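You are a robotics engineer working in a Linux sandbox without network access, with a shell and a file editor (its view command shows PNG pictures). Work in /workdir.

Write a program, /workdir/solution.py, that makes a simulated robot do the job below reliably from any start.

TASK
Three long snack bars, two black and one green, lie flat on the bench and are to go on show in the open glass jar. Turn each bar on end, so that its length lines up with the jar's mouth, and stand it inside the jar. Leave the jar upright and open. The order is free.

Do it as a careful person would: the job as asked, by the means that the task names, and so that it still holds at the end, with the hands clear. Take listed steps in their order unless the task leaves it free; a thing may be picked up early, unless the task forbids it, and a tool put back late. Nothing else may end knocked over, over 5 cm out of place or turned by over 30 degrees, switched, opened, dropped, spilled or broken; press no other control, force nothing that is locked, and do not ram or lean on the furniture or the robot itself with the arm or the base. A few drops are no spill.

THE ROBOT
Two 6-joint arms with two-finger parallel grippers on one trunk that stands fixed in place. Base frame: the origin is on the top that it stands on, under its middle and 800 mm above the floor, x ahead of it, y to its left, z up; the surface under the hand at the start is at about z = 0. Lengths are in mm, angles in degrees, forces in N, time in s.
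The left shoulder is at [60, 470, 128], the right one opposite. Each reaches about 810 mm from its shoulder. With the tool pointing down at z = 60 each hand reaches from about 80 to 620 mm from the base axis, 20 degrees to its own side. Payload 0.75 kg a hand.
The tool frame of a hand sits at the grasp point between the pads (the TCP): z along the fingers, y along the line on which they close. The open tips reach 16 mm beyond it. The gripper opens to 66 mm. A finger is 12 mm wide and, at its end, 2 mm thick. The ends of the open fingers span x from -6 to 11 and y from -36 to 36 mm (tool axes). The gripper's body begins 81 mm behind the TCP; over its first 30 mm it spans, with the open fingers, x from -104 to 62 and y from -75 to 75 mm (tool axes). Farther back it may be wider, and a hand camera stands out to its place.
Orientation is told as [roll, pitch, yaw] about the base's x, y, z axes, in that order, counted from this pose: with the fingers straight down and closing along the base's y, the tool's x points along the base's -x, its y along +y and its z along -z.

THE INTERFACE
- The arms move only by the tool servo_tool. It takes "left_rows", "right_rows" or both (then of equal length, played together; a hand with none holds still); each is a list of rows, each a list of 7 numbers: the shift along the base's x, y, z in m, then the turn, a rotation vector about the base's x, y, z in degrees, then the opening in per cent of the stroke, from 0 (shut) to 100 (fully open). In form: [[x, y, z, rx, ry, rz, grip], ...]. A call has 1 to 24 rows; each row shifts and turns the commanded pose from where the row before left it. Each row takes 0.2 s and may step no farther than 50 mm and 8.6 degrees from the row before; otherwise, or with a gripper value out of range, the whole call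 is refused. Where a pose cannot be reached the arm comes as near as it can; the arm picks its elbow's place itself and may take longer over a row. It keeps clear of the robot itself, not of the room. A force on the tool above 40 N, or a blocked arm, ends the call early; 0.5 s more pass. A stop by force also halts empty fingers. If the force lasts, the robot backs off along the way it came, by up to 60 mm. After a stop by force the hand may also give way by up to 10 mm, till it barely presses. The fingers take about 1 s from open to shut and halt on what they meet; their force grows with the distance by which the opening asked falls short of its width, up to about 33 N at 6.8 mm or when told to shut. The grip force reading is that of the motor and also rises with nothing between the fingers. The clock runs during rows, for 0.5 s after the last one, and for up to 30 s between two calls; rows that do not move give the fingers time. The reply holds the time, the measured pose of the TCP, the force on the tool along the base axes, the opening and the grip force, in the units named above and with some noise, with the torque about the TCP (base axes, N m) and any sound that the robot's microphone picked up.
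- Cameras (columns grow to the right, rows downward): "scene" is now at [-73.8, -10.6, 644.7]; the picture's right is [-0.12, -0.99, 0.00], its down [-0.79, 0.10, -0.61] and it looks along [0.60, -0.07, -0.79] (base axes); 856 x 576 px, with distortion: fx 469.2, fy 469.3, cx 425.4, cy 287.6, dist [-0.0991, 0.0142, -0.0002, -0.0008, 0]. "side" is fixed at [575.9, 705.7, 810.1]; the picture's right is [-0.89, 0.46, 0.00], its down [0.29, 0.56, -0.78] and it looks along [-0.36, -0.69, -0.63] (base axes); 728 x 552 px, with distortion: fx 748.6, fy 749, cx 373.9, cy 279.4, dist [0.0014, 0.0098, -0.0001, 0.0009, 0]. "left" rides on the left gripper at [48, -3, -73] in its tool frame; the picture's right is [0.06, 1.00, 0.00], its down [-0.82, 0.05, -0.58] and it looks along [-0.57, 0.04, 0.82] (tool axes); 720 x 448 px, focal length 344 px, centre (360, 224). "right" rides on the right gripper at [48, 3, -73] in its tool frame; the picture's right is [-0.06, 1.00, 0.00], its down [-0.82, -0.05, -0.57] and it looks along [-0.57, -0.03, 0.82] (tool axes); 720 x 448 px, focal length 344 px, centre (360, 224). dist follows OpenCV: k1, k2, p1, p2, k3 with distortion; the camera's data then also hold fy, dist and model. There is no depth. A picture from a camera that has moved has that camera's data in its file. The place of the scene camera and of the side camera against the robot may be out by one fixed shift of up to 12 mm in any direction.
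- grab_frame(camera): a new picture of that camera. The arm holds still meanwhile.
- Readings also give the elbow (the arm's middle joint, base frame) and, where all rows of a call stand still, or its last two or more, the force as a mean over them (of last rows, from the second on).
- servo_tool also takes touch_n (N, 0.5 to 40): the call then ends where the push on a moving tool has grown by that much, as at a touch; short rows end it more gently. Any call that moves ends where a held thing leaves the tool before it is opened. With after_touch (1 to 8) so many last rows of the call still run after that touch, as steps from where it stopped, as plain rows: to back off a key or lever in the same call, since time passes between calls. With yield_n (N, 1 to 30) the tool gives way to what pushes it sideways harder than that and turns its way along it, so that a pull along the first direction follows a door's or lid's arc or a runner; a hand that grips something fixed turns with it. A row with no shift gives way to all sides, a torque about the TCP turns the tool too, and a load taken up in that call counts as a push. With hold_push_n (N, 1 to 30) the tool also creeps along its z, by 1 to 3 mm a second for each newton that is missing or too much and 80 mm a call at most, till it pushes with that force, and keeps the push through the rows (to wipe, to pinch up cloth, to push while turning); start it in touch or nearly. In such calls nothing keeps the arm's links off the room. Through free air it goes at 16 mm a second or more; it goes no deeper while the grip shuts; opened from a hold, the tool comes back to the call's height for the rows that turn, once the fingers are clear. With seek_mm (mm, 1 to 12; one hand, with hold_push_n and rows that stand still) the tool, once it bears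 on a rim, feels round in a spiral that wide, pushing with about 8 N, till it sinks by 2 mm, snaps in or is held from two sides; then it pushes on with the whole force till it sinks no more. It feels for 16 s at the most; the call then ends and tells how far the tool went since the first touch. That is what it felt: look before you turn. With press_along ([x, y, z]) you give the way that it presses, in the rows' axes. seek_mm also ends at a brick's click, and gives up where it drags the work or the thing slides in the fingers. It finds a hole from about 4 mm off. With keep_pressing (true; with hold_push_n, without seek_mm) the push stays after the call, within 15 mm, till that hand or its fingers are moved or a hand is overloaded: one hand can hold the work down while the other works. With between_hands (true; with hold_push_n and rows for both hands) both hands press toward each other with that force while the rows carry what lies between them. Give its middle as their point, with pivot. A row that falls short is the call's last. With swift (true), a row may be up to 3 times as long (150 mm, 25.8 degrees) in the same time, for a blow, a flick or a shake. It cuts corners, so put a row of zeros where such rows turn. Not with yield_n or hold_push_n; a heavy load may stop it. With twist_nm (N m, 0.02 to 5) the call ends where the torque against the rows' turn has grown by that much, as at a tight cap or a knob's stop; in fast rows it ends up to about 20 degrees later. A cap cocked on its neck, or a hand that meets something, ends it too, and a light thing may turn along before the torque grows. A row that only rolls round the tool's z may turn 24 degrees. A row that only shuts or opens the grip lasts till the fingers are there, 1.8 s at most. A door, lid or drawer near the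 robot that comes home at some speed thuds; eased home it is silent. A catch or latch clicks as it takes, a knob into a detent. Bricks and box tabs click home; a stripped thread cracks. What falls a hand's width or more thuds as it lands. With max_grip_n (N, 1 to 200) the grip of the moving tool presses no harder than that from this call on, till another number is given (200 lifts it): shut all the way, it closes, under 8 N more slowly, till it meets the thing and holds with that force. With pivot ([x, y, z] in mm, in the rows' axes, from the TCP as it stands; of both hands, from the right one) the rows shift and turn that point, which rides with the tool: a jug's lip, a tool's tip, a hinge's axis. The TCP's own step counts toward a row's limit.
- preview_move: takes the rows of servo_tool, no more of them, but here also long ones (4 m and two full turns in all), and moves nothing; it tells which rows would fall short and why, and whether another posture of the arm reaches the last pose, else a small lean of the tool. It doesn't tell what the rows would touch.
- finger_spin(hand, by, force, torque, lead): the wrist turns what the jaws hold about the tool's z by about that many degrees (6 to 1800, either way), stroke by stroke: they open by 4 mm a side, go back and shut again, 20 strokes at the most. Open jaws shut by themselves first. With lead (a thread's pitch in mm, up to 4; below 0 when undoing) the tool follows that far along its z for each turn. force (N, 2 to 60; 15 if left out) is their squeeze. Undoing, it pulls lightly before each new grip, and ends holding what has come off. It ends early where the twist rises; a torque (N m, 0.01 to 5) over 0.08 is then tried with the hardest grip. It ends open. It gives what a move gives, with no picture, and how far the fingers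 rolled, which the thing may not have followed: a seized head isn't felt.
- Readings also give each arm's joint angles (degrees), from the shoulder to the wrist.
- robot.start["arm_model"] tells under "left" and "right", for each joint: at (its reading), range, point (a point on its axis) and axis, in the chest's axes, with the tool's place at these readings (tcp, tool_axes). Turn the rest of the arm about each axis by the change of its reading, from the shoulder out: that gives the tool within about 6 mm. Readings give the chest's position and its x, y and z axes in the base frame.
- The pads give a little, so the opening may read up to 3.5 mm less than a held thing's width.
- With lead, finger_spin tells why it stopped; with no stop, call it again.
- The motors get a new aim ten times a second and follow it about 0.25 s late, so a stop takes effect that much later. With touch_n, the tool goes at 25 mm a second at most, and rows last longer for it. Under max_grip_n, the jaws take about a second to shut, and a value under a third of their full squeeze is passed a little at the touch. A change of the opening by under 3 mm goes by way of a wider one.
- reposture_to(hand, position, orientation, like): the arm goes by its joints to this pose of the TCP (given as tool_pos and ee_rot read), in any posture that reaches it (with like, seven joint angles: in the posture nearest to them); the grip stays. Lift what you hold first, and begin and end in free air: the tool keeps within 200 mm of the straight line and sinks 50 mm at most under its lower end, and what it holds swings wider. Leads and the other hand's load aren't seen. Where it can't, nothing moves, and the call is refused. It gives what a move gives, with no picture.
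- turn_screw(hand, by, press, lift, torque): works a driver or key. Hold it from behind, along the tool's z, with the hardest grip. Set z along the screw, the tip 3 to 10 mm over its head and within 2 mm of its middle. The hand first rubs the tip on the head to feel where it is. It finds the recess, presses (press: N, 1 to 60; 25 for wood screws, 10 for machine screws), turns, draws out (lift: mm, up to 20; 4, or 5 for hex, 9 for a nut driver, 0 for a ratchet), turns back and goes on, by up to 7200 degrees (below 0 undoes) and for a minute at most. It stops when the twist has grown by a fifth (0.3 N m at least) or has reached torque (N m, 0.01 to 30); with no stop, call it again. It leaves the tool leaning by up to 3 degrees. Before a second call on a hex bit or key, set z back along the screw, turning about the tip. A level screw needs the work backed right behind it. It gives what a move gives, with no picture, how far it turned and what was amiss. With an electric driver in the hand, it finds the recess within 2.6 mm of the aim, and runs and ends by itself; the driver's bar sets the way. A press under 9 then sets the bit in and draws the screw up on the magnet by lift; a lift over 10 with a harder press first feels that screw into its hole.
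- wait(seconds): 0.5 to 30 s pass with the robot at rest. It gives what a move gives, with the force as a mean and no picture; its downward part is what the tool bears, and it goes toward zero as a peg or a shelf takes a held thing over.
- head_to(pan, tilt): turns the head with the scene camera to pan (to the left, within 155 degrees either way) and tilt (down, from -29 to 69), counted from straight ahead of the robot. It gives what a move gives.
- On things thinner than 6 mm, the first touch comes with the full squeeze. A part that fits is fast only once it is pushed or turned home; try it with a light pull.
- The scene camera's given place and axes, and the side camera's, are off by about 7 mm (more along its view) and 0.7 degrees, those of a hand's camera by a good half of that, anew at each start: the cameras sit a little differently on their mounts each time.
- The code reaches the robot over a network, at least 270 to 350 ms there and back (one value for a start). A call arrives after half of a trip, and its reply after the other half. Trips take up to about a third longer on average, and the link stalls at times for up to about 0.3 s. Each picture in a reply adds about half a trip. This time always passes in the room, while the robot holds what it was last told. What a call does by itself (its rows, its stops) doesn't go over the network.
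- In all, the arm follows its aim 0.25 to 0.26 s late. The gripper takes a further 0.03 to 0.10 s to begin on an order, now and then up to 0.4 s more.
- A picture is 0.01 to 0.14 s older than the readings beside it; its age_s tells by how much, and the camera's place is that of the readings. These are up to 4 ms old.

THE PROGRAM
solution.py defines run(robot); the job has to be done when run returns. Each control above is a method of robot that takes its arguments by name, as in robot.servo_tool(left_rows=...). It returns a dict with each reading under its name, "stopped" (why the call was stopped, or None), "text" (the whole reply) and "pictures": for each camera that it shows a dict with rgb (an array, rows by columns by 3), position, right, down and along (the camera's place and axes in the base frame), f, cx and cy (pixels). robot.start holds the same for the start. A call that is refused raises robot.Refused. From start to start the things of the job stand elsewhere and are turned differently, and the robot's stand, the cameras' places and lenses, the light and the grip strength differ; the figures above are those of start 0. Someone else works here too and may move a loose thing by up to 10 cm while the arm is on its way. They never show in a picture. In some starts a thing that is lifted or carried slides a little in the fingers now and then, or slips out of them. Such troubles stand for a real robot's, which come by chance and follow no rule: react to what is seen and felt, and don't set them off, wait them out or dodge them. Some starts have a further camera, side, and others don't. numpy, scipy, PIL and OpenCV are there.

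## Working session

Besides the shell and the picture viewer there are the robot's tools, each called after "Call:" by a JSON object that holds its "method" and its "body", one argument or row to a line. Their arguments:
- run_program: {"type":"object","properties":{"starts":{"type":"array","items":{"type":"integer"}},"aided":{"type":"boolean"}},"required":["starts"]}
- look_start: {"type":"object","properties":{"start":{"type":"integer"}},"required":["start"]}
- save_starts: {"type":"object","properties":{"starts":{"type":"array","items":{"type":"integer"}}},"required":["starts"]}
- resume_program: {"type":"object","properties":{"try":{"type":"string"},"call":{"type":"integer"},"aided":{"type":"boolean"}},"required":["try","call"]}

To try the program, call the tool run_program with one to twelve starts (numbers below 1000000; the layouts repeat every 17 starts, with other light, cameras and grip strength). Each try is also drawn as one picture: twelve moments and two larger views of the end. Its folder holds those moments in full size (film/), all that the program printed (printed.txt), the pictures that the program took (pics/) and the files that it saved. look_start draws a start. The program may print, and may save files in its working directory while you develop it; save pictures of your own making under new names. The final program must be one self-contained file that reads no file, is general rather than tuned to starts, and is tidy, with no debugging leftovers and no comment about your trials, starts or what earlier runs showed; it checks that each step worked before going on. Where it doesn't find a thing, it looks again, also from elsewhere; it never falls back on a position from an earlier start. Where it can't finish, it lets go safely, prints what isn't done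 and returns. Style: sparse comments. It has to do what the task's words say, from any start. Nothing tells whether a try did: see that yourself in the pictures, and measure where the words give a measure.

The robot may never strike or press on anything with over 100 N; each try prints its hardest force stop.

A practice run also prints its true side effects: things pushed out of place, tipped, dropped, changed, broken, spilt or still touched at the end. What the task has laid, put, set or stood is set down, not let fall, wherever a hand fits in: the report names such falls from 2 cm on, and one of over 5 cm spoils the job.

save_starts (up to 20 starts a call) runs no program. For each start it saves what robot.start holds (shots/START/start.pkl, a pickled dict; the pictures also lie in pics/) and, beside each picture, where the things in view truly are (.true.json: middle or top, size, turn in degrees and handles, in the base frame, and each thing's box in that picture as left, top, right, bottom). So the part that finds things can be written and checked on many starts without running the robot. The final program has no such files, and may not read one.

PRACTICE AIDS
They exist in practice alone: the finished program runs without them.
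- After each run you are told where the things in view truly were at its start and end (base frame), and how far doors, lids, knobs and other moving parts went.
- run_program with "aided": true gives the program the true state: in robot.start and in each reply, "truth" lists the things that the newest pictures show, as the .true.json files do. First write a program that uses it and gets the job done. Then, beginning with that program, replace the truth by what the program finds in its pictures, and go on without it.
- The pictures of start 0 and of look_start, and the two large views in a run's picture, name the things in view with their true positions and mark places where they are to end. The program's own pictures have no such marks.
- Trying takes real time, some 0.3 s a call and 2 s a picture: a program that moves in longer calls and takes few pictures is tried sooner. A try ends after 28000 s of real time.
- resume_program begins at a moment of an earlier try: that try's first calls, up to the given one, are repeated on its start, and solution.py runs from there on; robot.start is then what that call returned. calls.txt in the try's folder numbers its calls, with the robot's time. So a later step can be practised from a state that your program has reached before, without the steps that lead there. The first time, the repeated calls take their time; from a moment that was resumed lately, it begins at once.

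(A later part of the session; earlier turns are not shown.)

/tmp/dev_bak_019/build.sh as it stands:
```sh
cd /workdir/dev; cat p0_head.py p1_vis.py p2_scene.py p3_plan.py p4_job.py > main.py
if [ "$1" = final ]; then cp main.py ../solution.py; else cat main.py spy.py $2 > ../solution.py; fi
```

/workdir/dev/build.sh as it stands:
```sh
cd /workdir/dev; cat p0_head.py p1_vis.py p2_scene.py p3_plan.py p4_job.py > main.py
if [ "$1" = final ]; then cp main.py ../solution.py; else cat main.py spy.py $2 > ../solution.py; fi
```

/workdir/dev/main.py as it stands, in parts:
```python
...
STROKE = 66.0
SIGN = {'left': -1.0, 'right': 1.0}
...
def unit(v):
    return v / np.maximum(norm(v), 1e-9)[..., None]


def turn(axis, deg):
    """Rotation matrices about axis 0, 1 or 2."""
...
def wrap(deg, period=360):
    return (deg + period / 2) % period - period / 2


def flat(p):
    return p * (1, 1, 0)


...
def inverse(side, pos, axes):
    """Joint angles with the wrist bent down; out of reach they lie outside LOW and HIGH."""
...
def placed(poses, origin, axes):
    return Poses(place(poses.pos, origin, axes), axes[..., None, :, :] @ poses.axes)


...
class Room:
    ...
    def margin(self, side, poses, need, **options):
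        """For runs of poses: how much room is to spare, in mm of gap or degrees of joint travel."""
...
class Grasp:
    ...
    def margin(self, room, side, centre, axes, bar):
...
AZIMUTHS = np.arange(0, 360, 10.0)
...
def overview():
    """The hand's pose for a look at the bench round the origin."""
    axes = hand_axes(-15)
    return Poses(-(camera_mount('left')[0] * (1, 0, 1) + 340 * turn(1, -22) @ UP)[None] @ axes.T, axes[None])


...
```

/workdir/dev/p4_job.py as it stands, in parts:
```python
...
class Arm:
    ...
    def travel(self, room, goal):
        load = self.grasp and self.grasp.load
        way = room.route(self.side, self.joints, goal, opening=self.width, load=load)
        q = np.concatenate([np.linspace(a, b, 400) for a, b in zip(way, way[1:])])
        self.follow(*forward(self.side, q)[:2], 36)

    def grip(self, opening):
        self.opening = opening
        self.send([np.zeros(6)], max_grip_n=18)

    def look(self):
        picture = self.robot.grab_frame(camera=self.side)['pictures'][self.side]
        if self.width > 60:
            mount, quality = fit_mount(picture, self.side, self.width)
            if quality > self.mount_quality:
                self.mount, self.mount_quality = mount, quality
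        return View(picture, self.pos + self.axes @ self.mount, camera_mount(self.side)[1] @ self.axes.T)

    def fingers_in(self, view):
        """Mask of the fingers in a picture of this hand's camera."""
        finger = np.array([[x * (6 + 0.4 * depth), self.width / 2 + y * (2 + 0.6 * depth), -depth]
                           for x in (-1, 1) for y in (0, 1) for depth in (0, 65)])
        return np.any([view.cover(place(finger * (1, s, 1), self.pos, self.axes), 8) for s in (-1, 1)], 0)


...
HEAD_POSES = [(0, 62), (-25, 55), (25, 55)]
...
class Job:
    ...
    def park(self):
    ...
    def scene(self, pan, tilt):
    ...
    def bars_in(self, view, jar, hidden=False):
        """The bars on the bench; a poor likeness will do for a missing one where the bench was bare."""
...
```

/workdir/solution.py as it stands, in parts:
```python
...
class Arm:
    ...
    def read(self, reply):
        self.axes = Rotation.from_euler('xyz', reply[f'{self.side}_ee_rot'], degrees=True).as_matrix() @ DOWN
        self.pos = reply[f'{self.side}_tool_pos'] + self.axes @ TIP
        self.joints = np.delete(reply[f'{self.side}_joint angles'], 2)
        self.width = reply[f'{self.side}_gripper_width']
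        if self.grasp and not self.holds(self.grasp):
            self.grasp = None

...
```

```bash
cd /workdir/dev; cat p4_job.py
```

```text
# ---------------------------------------------------------------- moving

class Arm:
    """One arm, moved and read in the frame between its fingertips."""

    def __init__(self, robot, side):
        self.robot, self.side = robot, side
        self.mount, self.mount_quality = camera_mount(side)[0], 0.55
        self.lean = None  # how an upright thing seems to lean when this arm is over the jar
        self.grasp = self.bar = None
        self.read(robot.start)
        self.opening = min(self.width, STROKE)

    def read(self, reply):
        self.axes = Rotation.from_euler('xyz', reply[f'{self.side}_ee_rot'], degrees=True).as_matrix() @ DOWN
        self.pos = reply[f'{self.side}_tool_pos'] + self.axes @ TIP
        self.joints = np.delete(reply[f'{self.side}_joint angles'], 2)
        self.width = reply[f'{self.side}_gripper_width']
        if self.grasp and not self.holds(self.grasp):
            self.grasp = None

    def holds(self, grasp):
        return self.opening == 0 and (BAR_WIDTH - 6 if grasp.end_on else BAR_MID) < self.width < BAR_WIDTH + 6

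    def check_hold(self):
        if not self.grasp:
            raise Trouble(f'the {self.bar.colour} bar has slipped out')

    def send(self, steps, **options):
        rows = [[*map(float, step), 100 * self.opening / STROKE] for step in steps]
        for i in range(0, len(rows), 24):
            reply = self.robot.servo_tool(**{f'{self.side}_rows': rows[i:i + 24]}, **options)
            self.read(reply)
            if reply['stopped']:
                if 'touch_n' in options:
                    return
                raise Trouble(f"the {self.side} arm stopped: {reply['stopped']}")

    def follow(self, pos, axes, step, **options):
        """Goes from the measured pose through closely spaced poses, step mm a row at the most."""
        tcp = pos - axes @ TIP
        turns = norm(rotvec(axes[1:] @ np.swapaxes(axes[:-1], 1, 2)))
        done = np.r_[0, np.cumsum(np.maximum(norm(np.diff(tcp, axis=0)) / step, turns / min(step / 3, 6.5)))]
        marks = np.searchsorted(done, np.linspace(0, done[-1], int(done[-1]) + 2)[1:-1])
        tcp = np.vstack([self.pos - self.axes @ TIP, tcp[marks], tcp[-1]])
        axes = np.concatenate([[self.axes], axes[marks], axes[-1:]])
        self.send(np.hstack([np.diff(tcp, axis=0) / 1000, rotvec(axes[1:] @ np.swapaxes(axes[:-1], 1, 2))]), **options)

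    def go(self, pos, axes=None, step=25, **options):
        t = np.linspace(0, 1, 400)[:, None]
        spin = np.zeros(3) if axes is None else rotvec(axes @ self.axes.T)
        self.follow(self.pos + t * (pos - self.pos),
                    Rotation.from_rotvec(t * spin, degrees=True).as_matrix() @ self.axes, step, **options)

    def settle(self, pos, axes, within, step=12):
        """Goes to a pose and takes up what the soft joints leave over."""
        for _ in range(4):
            self.go(pos, axes, step)
            if norm(pos - self.pos) < within and norm(rotvec(axes @ self.axes.T)) < 2.5:
                return
        if norm(pos - self.pos) > within + 6:
            raise Trouble(f'the {self.side} arm does not get where it should')

    def touch_down(self, pos, axes, beyond, before=14):
        """Sinks to a pose and a little farther, unless it meets something first."""
        self.go(pos + before * UP, axes, 8)
        self.go(pos - beyond * UP, axes, 2, touch_n=6)
        if self.pos[2] > pos[2] + 4:  # friction in the joints can pass for a light touch
            self.go(pos - beyond * UP, axes, 2, touch_n=15)

    def travel(self, room, goal):
        load = self.grasp and self.grasp.load
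        way = room.route(self.side, self.joints, goal, opening=self.width, load=load)
        q = np.concatenate([np.linspace(a, b, 400) for a, b in zip(way, way[1:])])
        self.follow(*forward(self.side, q)[:2], 36)

    def grip(self, opening):
        self.opening = opening
        self.send([np.zeros(6)], max_grip_n=18)

    def look(self):
        picture = self.robot.grab_frame(camera=self.side)['pictures'][self.side]
        if self.width > 60:
            mount, quality = fit_mount(picture, self.side, self.width)
            if quality > self.mount_quality:
                self.mount, self.mount_quality = mount, quality
        return View(picture, self.pos + self.axes @ self.mount, camera_mount(self.side)[1] @ self.axes.T)

    def fingers_in(self, view):
        """Mask of the fingers in a picture of this hand's camera."""
        finger = np.array([[x * (6 + 0.4 * depth), self.width / 2 + y * (2 + 0.6 * depth), -depth]
                           for x in (-1, 1) for y in (0, 1) for depth in (0, 65)])
        return np.any([view.cover(place(finger * (1, s, 1), self.pos, self.axes), 8) for s in (-1, 1)], 0)


# ---------------------------------------------------------------- the job

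HEAD_POSES = [(0, 62), (-25, 55), (25, 55)]
ROUNDS = 20


class Job:
    def __init__(self, robot):
        self.robot = robot
        self.arms = {side: Arm(robot, side) for side in SIGN}
        self.room = Room(np.where((GRID[..., 0] > 520) | (np.abs(GRID[..., 1]) > 640), 450, 170))
        self.heights = self.stack = self.head = self.eye = self.trying = None
        self.scene_fix = np.zeros(4)
        self.inside, self.failed = [], []
        self.shares = Counter()  # what the jar last showed of each colour
        self.upright = False
        self.squeeze = 0  # how far the hand may reach into the margin round low things

    def missing(self):
        return list((WANTED - Counter(self.inside)).elements())

    def holder(self):
        return next((arm for arm in self.arms.values() if arm.grasp), None)

    def failures(self, side, what, centre, direction):
        """How often this arm has failed at this very move."""
        count = np.zeros(np.broadcast_shapes(centre.shape, direction.shape)[:-1])
        for old_side, old_what, old_centre, old_direction in self.failed:
            if old_side == side and old_what == what:
                count += (norm(centre - old_centre) < 20) & (norm(direction - old_direction) < 0.3)
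        return count

    def park(self):
        for arm in self.arms.values():
            over_jar = self.room.jar is not None and norm(flat(arm.pos - self.room.jar)) < JAR_OUT
            height = JAR_TOP + 135 if over_jar else 130
            if arm.pos[2] < height - 20:
                arm.go(flat(arm.pos) + height * UP, step=20)
            if np.abs(arm.joints - HOME).max() > 12:
                arm.travel(self.room, HOME)

    # ------------------------------------------------------------ looking

    def scene(self, pan, tilt):
        if (pan, tilt) != self.head:
            self.robot.head_to(pan=pan, tilt=tilt)
            self.head = pan, tilt
        view = View(self.robot.grab_frame(camera='scene')['pictures']['scene'])
        fix, quality = fit_scene_camera(view)
        if quality > 0.6:
            self.scene_fix = fix
        view.pos, view.axes = view.pos + self.scene_fix[:3], view.axes @ turn(2, self.scene_fix[3]).T
        self.eye = view.pos
        return view

    def bars_in(self, view, jar, hidden=False):
        """The bars on the bench; a poor likeness will do for a missing one where the bench was bare."""
        glassy = view.cover(jar_points(jar), 3).astype(np.float32)
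        bars = []
        for rating, bar in find_bars(view, hidden):
            if self.inside and sample(glassy, view.project(bar_points(bar))).mean() > 0.6:
                continue
            lacking = self.missing().count(bar.colour) > [other.colour for other in bars].count(bar.colour)
            new = self.heights is not None and not self.heights[cell_of(bar.centre)]
            if rating > 0.7 or rating > 0.5 and lacking and new:
                bars.append(bar)
        return bars

    def survey(self):
        """Finds the jar, the bars on the bench and the room that is left round them."""
        for head in HEAD_POSES:
            view = self.scene(*head)
            jar, quality = find_jar(view)
            self.upright = quality > 0.45
            if self.upright:
                break
        else:
            raise Trouble('the jar is not to be seen standing')
        bars = self.bars_in(view, jar)
        heights = height_map(view, jar, bars, bool(self.inside))
        if self.heights is None:
            self.heights = heights
        heights = np.maximum(heights, self.heights)
        shrunk = ndimage.grey_erosion(heights, footprint=disc(self.squeeze / CELL))
        self.room = Room(np.where(heights > 75, heights, shrunk), jar, bars)

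    def search(self):
        """Looks for bars with the head turned, then with the hands: behind the jar and all over the bench."""
        room = self.room
        for head in HEAD_POSES[1:]:
            room.bars = self.bars_in(self.scene(*head), room.jar)
            if room.bars:
                return
        targets = [(x, y, 0) for y in (150, -150, 420, -420) for x in (230, 430)]
        for target in np.array([room.jar + 130 * unit(flat(room.jar - self.eye)), *targets]):
            poses = placed(overview(), target, turn(2, AZIMUTHS))
            merit = np.array([np.minimum(room.margin(side, poses, 25), 10) for side in SIGN])
            if merit.max() < 0:
                continue
            j, k = np.unravel_index((merit - np.abs(wrap(AZIMUTHS)) / 50 - 99 * (merit < 0)).argmax(), merit.shape)
            arm = list(self.arms.values())[j]
            arm.grip(STROKE)
            arm.travel(room, inverse(arm.side, poses.pos[k, 0], poses.axes[k, 0]))
            view = arm.look()
            room.bars = self.bars_in(view, room.jar, arm.fingers_in(view))
            self.park()
            if room.bars:
                return

    # ------------------------------------------------------------ choosing

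    def entries(self):
        """For each arm and each direction of the stack: what it costs to go in so, and the extra tilt."""
        count = min(len(self.inside), 2)
        costs = {}
        for side in SIGN:
            margin = np.array([np.min([way_in_margin(self.room, side, AZIMUTHS, k, extra) for k in range(count, 3)], 0)
                               for extra in STEEP])
            cost = np.where(margin > 0, np.array(STEEP)[:, None] / 3 + np.maximum(12 - margin, 0) / 2, np.inf)
            cost += 20 * self.failures(side, 'stand', self.room.jar, heading(AZIMUTHS))
            if self.inside:
                cost += (wrap(AZIMUTHS - self.stack) / 5) ** 2
            costs[side] = cost.min(0), np.take(STEEP, cost.argmin(0))
        return costs

    def choose(self):
        """Bars with the arm that is to stand them and their axes for a pinch where they lie, the best first."""
        room, entries = self.room, self.entries()
        pinches, cost = {}, np.zeros((len(room.bars), 2, len(AZIMUTHS)))
        for (i, bar), (j, side) in itertools.product(enumerate(room.bars), enumerate(SIGN)):
            axes = flipped(bar)
            margin = PINCH.margin(room, side, bar.centre, axes, bar)
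            failures = self.failures(side, PINCH, bar.centre, axes[..., 0])
            price = np.where((margin > 0) & (failures < 2), np.maximum(8 - margin, 0) + 10 * failures, np.inf)
            pinches[i, j] = axes[price.argmin()] if price.min() < 20 else None
            cost[i, j] = entries[side][0] + min(price.min(), 20)
        if not self.inside:
            self.stack = AZIMUTHS[cost.min(1).sum(0).argmin()]
            cost += (wrap(AZIMUTHS - self.stack) / 5) ** 2
        cost = cost.min(2)
        order = sorted(np.ndindex(cost.shape), key=lambda ij: cost[ij])
        return [(room.bars[i], list(SIGN)[j], pinches[i, j]) for i, j in order if np.isfinite(cost[i, j])]

    def spots_for(self, side, bar):
        """Free places in plain view from which this arm can pinch a bar, and how good they are."""
        centres, axes = staging_spots()
        body = place(np.outer(np.linspace(-55, 55, 5), EX), centres, axes)
        gap = self.room.distance(body, [bar]).min(-1) - 40
        sight = np.min([self.room.distance(body + t * (self.eye - body), [bar]) for t in (0.1, 0.17, 0.24)], (0, -1))
        free = (gap > 0) & (sight > 10) & (self.failures(side, PINCH, centres, axes[..., 0]) == 0)
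        centres, axes = centres[free], axes[free]
        margin = np.minimum(np.minimum(PINCH.margin(self.room, side, centres, axes, bar), gap[free]), 25)
        good = margin > min(8, margin.max(initial=0) / 2)
        return centres[good], axes[good], margin[good]

    def best_spot(self, side, grasp, spots, bar, start, start_axes):
        """The merit, middle and axes of the spot that is best reached with this hold."""
        centres, axes, merit = spots
        if not len(centres):
            return None
        centres, axes, merit = np.tile(centres, (2, 1)), np.concatenate([axes, axes @ turn(2, 180)]), np.tile(merit, 2)
        margin = grasp.level().margin(self.room, side, centres, axes, bar)
        spin = np.abs(wrap(azimuth(axes[..., 0]) - azimuth(start_axes[:, 0])))
        merit = merit + np.minimum(margin, 15) - norm(centres - start) / 25 - spin / 30
        merit[(margin < 2) | (self.failures(side, 'lay', centres, axes[..., 0]) > 0)] = -np.inf
        k = merit.argmax()
        return (merit[k], centres[k], axes[k]) if np.isfinite(merit[k]) else None

    def plan_shift(self, bar, to_side):
        """How to move a bar to where an arm can pinch it: the arm, its grasp and the bar's axes and goal."""
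        spots = self.spots_for(to_side, bar)
        plans = []
        for side in SIGN:
            grasps = []
            for grasp in LIFTS:
                for axes, margin in zip(flipped(bar), grasp.margin(self.room, side, bar.centre, flipped(bar), bar)):
                    if margin > 0 and not self.failures(side, grasp, bar.centre, axes[:, 0]):
                        grasps.append((1.5 * min(margin, 12) - grasp.cost, grasp, axes))
            for merit, grasp, axes in sorted(grasps, key=lambda g: -g[0])[:4]:
                spot = self.best_spot(side, grasp, spots, bar, bar.centre, axes)
                if spot:
                    plans.append((merit + spot[0], side, grasp, axes, spot[1:]))
        return max(plans, key=lambda plan: plan[0])[1:] if plans else None

    # ------------------------------------------------------------ handling

    def sight_bar(self, arm, bar, end_on):
        """Where the hand's camera has the bar, and how well it fits."""
        view = arm.look()
        seen, quality = fit_bar(view, bar, [46, 46, 28, 8, 9, 13], FROM_BEHIND if end_on else FROM_ABOVE, 60000)
        if end_on:
            return seen, quality
        if quality < 0.5:
            seen, quality = fit_bar(view, bar._replace(centre=bar.centre + 7 * UP), [40, 40, 12, 0, 0, 20], ON_EDGE, 20000)
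            seen = seen._replace(centre=seen.centre - 7 * UP)
        return seen._replace(axes=turn(2, azimuth(seen.axes[:, 0]))), quality

    def take(self, arm, bar, axes, grasp):
        """Looks at a bar from close by, grips it and lifts it."""
        self.trying = arm.side, grasp, bar.centre, axes[:, 0]
        planned, hand = placed(grasp.poses, bar.centre, axes)
        arm.bar = bar._replace(axes=axes)
        arm.grip(STROKE)
        arm.travel(self.room, inverse(arm.side, planned[0], hand[0]))
        arm.settle(planned[1], hand[1], 8, 20)
        seen, quality = self.sight_bar(arm, arm.bar, grasp.end_on)
        pos, hand = placed(grasp.poses, seen.centre, seen.axes)
        # An offset that shows a second time is the arm's own error.
        if quality < 0.5 or norm(pos[3] - planned[3]) > (42 if self.failures(*self.trying) else 30):
            raise Trouble(f'the {bar.colour} bar is not where it was')
        if grasp.opening < STROKE:
            arm.grip(grasp.opening)
        arm.settle(pos[2], hand[2], 4)
        if grasp.end_on:
            seen, quality = fit_bar(arm.look(), seen, [9, 9, 7, 4, 5, 5], FROM_BEHIND, 8000)
            if quality < 0.5:
                raise Trouble(f'the {bar.colour} bar is not where it was')
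            arm.settle(placed(grasp.poses, seen.centre, seen.axes).pos[3], hand[3], 2.5, 8)
        else:
            arm.touch_down(pos[3], hand[3], 8)
        arm.grip(0)
        if not arm.holds(grasp):
            arm.go(arm.pos + 14 * UP)
            arm.grip(grasp.opening)
            raise Trouble(f'the fingers missed the {bar.colour} bar')
        arm.grasp = grasp
        self.room.bars = [other for other in self.room.bars if other is not bar]
        arm.go(arm.pos + 110 * UP, step=20)
        arm.check_hold()

    def lay(self, arm, centre, axes):
        """Sets the held bar down; one that stands on its edge is then tipped flat with a finger."""
        self.trying = arm.side, 'lay', centre, axes[:, 0]
        grasp = arm.grasp.level()
        pos, hand = placed(grasp.poses, centre, axes)
        arm.travel(self.room, inverse(arm.side, pos[3] + 110 * UP, hand[3]))
        arm.settle(pos[3] + 50 * UP, hand[3], 6, 20)
        arm.touch_down(pos[3], hand[3], 14, 28)
        on_edge = arm.width < BAR_WIDTH - 3
        arm.grip(46 if on_edge else 56)
        if on_edge:
            pushes = np.outer([-38, 38], axes[:, 1])
            push = pushes[grasp.margin(self.room, arm.side, centre + pushes, np.array([axes] * 2), None).argmax()]
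            start = arm.pos + 16 * UP
            for goal in (start, start + push, start - push / 6):
                arm.settle(goal, hand[3], 4, 6)
        arm.go(arm.pos + 120 * UP)

    def put_down(self, arm):
        """Lays the held bar where it can be taken anew, or else back where it was."""
        entries = self.entries()
        for side in sorted(SIGN, key=lambda side: entries[side][0].min()):
            spot = self.best_spot(arm.side, arm.grasp, self.spots_for(side, None), None, arm.bar.centre, arm.bar.axes)
            if spot:
                return self.lay(arm, *spot[1:])
        self.lay(arm, arm.bar.centre, arm.bar.axes)

    def sight_jar(self, arm, az):
        """Where the hand's camera has the jar's mouth, and the jar's axes."""
        view, axes = arm.look(), turn(2, az)
        mouth, quality = fit_rim(view, self.room.jar + JAR_TOP * UP, axes, [34, 34, 28], 40000)
        if quality < 0.35:
            raise Trouble('the jar is not where it was')
        if arm.lean is None:
            lean, quality = fit_lean(view, mouth)
            if quality < (0.35 if self.inside else 0.15):
                return mouth, axes
            arm.lean = lean
        return mouth, arm.lean @ axes

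    def stand(self, arm):
        """Lowers the pinched bar into the jar, lets go and sees that it is in."""
        cost, extra = self.entries()[arm.side]
        k = (cost + (wrap(AZIMUTHS - self.stack) / 5) ** 2).argmin()
        if not np.isfinite(cost[k]):
            return self.put_down(arm)
        self.trying = arm.side, 'stand', self.room.jar, heading(AZIMUTHS[k])
        way = way_in(min(len(self.inside), 2), extra[k])
        pos, hand = placed(way, self.room.jar + JAR_TOP * UP, turn(2, AZIMUTHS[k]))
        arm.travel(self.room, inverse(arm.side, pos[0], hand[0]))
        arm.settle(pos[0], hand[0], 10, 20)
        mouth, axes = self.sight_jar(arm, AZIMUTHS[k])
        try:
            for i, within, step in ((1, 4, 20), (2, 4, 10), (3, 2.5, 10)):
                pos, hand = placed(way, mouth, axes)
                arm.settle(pos[i], hand[i], within, step)
                mouth, quality = fit_rim(arm.look(), mouth, axes, [8, 8, 8])
                if quality < 0.25:
                    raise Trouble('the jar is not where it was')
            pos, hand = placed(way, mouth, axes)
            arm.go(0.4 * pos[3] + 0.6 * pos[4], hand[4], 8)
            arm.go(pos[4], hand[4], 5)
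        except Trouble as trouble:
            if arm.grasp:
                raise
            print(trouble)
        # After a slip, only a gain in its colour shows that the bar has come down inside.
        colour = arm.bar.colour
        least = 0.02 + (0 if arm.grasp else self.shares[colour])
        arm.grip(BAR_WIDTH + 5)
        for i, step in ((3, 10), (1, 25)):
            if arm.pos[2] < pos[i][2]:
                arm.go(pos[i], hand[i], step)
        arm.opening = STROKE
        arm.go(pos[0], hand[0])
        view = arm.look()
        self.shares = contents(view, fit_rim(view, mouth, axes, [15, 15, 15])[0], axes)
        if self.shares[colour] < least:
            raise Trouble(f'the {colour} bar is not to be seen in the jar')
        self.inside.append(colour)

    def fetch(self):
        """Stands a bar in the jar, or moves one to where it can be pinched."""
        for bar, side, axes in self.choose():
            if axes is not None:
                self.take(self.arms[side], bar, axes, PINCH)
                return self.stand(self.arms[side])
            plan = self.plan_shift(bar, side)
            if plan:
                side, grasp, axes, spot = plan
                self.take(self.arms[side], bar, axes, grasp)
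                return self.lay(self.arms[side], *spot)
        self.squeeze += 6
        raise Trouble('no way was found to take a bar')

    def step(self):
        """Takes stock and makes the next move; returns True when none is left."""
        self.park()
        self.survey()
        arm = self.holder()
        if arm:
            return self.stand(arm) if arm.grasp is PINCH else self.put_down(arm)
        if self.missing() and not self.room.bars:
            self.search()
        if not self.room.bars or self.squeeze > 12:
            return True
        return self.fetch()

    def leave(self):
        """Puts back what is still held and clears the hands away."""
        arm = self.holder()
        if arm:
            self.lay(arm, arm.bar.centre, arm.bar.axes)
        self.park()
        return True

    def repeat(self, move, rounds):
        for _ in range(rounds):
            self.trying = None
            try:
                if move():
                    return
            except (Trouble, self.robot.Refused) as trouble:
                print(trouble)
                if self.trying:
                    self.failed.append(self.trying)


def run(robot):
    job = Job(robot)
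    job.repeat(job.step, ROUNDS)
    job.repeat(job.leave, 3)
    if job.missing():
        print('Not done: these bars are not in the jar:', ', '.join(job.missing()))
    if not job.upright:
        print('Not done: the jar was not seen standing upright.')
```

```bash
cd /workdir/dev; cat spy.py; cat lg.sh land.sh; sh build.sh; python -c "import ast;ast.parse(open('/workdir/solution.py').read())"
```

```text
# ================= development only
import builtins, pickle, time, traceback
LOG = []
_out = open('out.txt', 'w')
np.set_printoptions(suppress=True, precision=1, linewidth=200)
_print = builtins.print
def say(*a): _print(f'[{len(CALLS)}]', *a, file=_out, flush=True)
def print(*a): say('PRINT', *a); _print(*a)
CALLS = []
STATE = {}
def things(r): return [t for t in r.get('truth', []) if t['name'] in ('sesame bar', 'pea stick pack', 'glass storage jar')]
def brief(r): return [(t['name'][:3], [round(v) for v in t['centre']], round(t['yaw'] + 90) % 180, t.get('tilt')) for t in things(r)]
class Spy:
    def __init__(s, rb): s.rb = rb; s.start = rb.start; s.Refused = rb.Refused; s.n = 0
    def __getattr__(s, name):
        def f(**kw):
            r = getattr(s.rb, name)(**kw)
            slim = {k: v for k, v in r.items() if k not in ('pictures', 'text')}
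            slim['pictures'] = {c: {k: v for k, v in p.items() if k != 'rgb'} for c, p in r.get('pictures', {}).items()}
            CALLS.append((name, kw, slim))
            for c, p in r.get('pictures', {}).items():
                cv2.imwrite(f'my_{len(CALLS):03d}_{c}.png', p['rgb'][:, :, ::-1]); STATE['pic'] = len(CALLS); STATE['r'] = r
            if r.get('stopped'): say('STOP', 'touch' if 'as much as was asked' in r['stopped'] else r['stopped'])
            return r
        return f
def spy(obj, name, after=None, before=None):
    get = (lambda: obj[name]) if isinstance(obj, dict) else (lambda: getattr(obj, name))
    f = get()
    def g(*a, **k):
        if before: before(*a, **k)
        r = f(*a, **k)
        if after: after(r, *a, **k)
        return r
    if isinstance(obj, dict): obj[name] = g
    else: setattr(obj, name, g)
def _bar(r, view, bar, span, parts, tries=0):
    if tries == 1000: return
    end_on = parts is FROM_BEHIND
    b, q = r; LOG.append(('bar', STATE['pic'], view.pos, view.axes, tuple(bar), tuple(b), q, end_on))
    say('  fit_bar', (b.centre - bar.centre) @ bar.axes, rotvec(bar.axes.T @ b.axes), round(q, 2), 'EDGE' if parts is ON_EDGE else '')
def _jar(r, view, mouth, axes, span, tries=0):
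    LOG.append(('jar', STATE['pic'], view.pos, view.axes, mouth, axes, (r[0], axes, r[1])))
    say('  fit_jar', (r[0] - mouth) @ axes, round(r[1], 2), injar(axes))
def injar(axes):
    T = things(STATE['r']); J = [t for t in T if t['name'].startswith('gl')]
    if not J: return ''
    J = flat(np.array(J[0]['centre'])); az = azimuth(axes[:, 0]); A = turn(2, az); STATE['axes'] = axes
    return [(((np.array(t['centre']) - J) @ A).round().astype(int).tolist(), round(wrap(t['yaw'] + 90 - az, 180)), t['tilt']) for t in T if not t['name'].startswith('gl') and norm(flat(t['centre'] - J)) < 100 and t['centre'][2] > 25]
def _survey(r, job):
    say('SURVEY', job.room.jar, [(b.colour[0], *b.centre[:2].round().astype(int).tolist(), round(float(azimuth(b.axes[:, 0])) % 180)) for b in job.room.bars], 'inside', len(job.inside))
    if 'truth' in STATE['r']: say('  truth', brief(STATE['r']), injar(STATE['axes']) if 'axes' in STATE else '')
    LOG.append(('survey', STATE['pic'], job.room.jar, [tuple(b) for b in job.room.bars], job.heights.astype('f2'), job.scene_fix))
def _settle(r, arm, pos, axes, within, step=0):
    F = CALLS[-1][2][arm.side + '_force']
    if norm(arm.pos - pos) > within or norm(np.array(F)) > 22: say('  settle', arm.pos - pos, rotvec(arm.axes @ axes.T), F)
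def _grip(r, arm, opening):
    if 30 < opening < 42: say('  released from', injar(STATE['axes']) if 'axes' in STATE else '')
    if opening < 50: say('  grip', opening, arm.width, arm.pos, CALLS[-1][2][arm.side + '_force'])
G = globals()
spy(G, 'fit_bar', _bar); spy(G, 'fit_rim', _jar); spy(G, 'fit_lean', lambda r, *a: say('  lean', rotvec(r[0]), round(r[1], 2))); spy(G, 'contents', lambda r, *a: say('  contents', {k: round(float(v), 3) for k, v in r.items()})); spy(Job, 'survey', _survey); spy(Arm, 'settle', _settle); spy(Arm, 'grip', _grip)
spy(G, 'find_jar', lambda r, v: say('  find_jar', r[0], round(r[1], 2)))
spy(G, 'find_bars', lambda r, v, h: say('  find_bars', [(round(float(q), 2), b.colour[0], b.centre[:2].round().tolist()) for q, b in r if q > .45]))
spy(Job, 'take', before=lambda job, arm, bar, A, g: say('TAKE', arm.side, bar.colour, bar.centre[:2].round(), round(float(azimuth(A[:, 0]))), *(() if g.end_on else (g.along, g.tilt, g.opening))))
spy(Job, 'lay', before=lambda job, arm, c, a: say('LAY', c, round(float(azimuth(a[:, 0])))))
spy(Job, 'stand', before=lambda job, arm: say('STAND', arm.side, job.stack))
_run = run
def run(robot):
    t = time.time()
    try: _run(Spy(robot))
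    except Exception: say(traceback.format_exc()); raise
    finally:
        say('END real', round(time.time() - t), 'sim', [c[2]['time_s'] for c in CALLS if 'time_s' in c[2]][-1:])
        pickle.dump((CALLS, LOG), open('log.pkl', 'wb'))
# lg.sh run_start [regex] : compact log
grep -E "${2:-TAKE|LAY|STAND|PRINT|STOP|fit_bar|grip|settle|END|Error}" ../runs/$1/out.txt | cut -c1-${3:-130}
# land.sh prefix : release pose and what lay in the jar afterwards (jar frame)
for d in ../runs/$1*; do echo "== $(basename $d)"; python3 - $d <<'E'
import sys,re
last=None
for l in open(sys.argv[1]+'/out.txt'):
    if 'released from' in l: print('  from',re.sub(r'[\[\](,]','',l.split('from')[1]).strip().replace(')',' |'),end='   => '); last=1
    elif 'truth' in l and last: print(re.sub(r'[\[\](,]','',l.split(')] ',1)[1]).strip().replace(')',' |')); last=None
E
done
```

```bash
cd /workdir/dev; python - <<'E'
s=open('p4_job.py').read()
a=s.index('    def search(self):')
b=s.index('    # ------------------------------------------------------------ choosing')
new='''    def look_over(self, target):
        """The bars that a hand's camera finds round a place on the bench."""
        poses = placed(overview(), flat(target), turn(2, AZIMUTHS))
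        merit = np.array([np.minimum(self.room.margin(side, poses, 25), 10) for side in SIGN])
        if merit.max() < 0:
            return []
        j, k = np.unravel_index((merit - np.abs(wrap(AZIMUTHS)) / 50 - 99 * (merit < 0)).argmax(), merit.shape)
        arm = list(self.arms.values())[j]
        arm.grip(STROKE)
        arm.travel(self.room, inverse(arm.side, poses.pos[k, 0], poses.axes[k, 0]))
        view = arm.look()
        self.park()
        return self.bars_in(view, self.room.jar, arm.fingers_in(view))

    def search(self):
        """Looks for bars with the head turned, then with the hands: behind the jar and all over the bench."""
        jar = self.room.jar
        for head in HEAD_POSES[1:]:
            bars = self.bars_in(self.scene(*head), jar)
            if bars:
                return bars
        targets = [(x, y, 0) for y in (150, -150, 420, -420) for x in (200, 420)]
        for target in np.array([jar + 130 * unit(flat(jar - self.eye)), *targets]):
            bars = self.look_over(target)
            if bars:
                return self.look_over(bars[0].centre) or bars
        return []

'''
s=s[:a]+new+s[b:]
s=s.replace("            self.search()\n","            self.room.bars = self.search()\n")
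open('p4_job.py','w').write(s)
E
cat e_search.py; sh build.sh; timeout 500 python fake.py 10 2>&1 | tail -5
```

```text
_bars_in = Job.bars_in
def _b(job, view, jar, hidden=False):
    bars = _bars_in(job, view, jar, hidden)
    return [b for b in bars if hidden is not False or len(job.inside) < 1 or b.colour != 'black' or norm(b.centre - STATE.get('laid', 0)) < 30]
Job.bars_in = _b
spy(Job, 'lay', before=lambda job, arm, c, a: STATE.update(laid=c))
def _shift(job, arm):
    if len(job.inside) == 1 and not STATE.get('shifted'):
        STATE['shifted'] = 1; job.room.jar = job.room.jar + (-30, 45, 0)
spy(Job, 'stand', before=_shift)
10 OK 555 13 l:b S250 l:g(0,-5,66) >[410. 400.]@60 l:g S250 l:b(0,-5,66) >[170.  80.]@30 l:b S250
```

```bash
cd /workdir/dev; python - <<'E'
s=open('p4_job.py').read()
s=s.replace('''        view = arm.look()
        self.park()
        return self.bars_in(view, self.room.jar, arm.fingers_in(view))
''','''        view = arm.look()
        bars = self.bars_in(view, self.room.jar, arm.fingers_in(view))
        self.park()
        return bars
''')
open('p4_job.py','w').write(s)
E
sh build.sh
```

```text
(no output)
```

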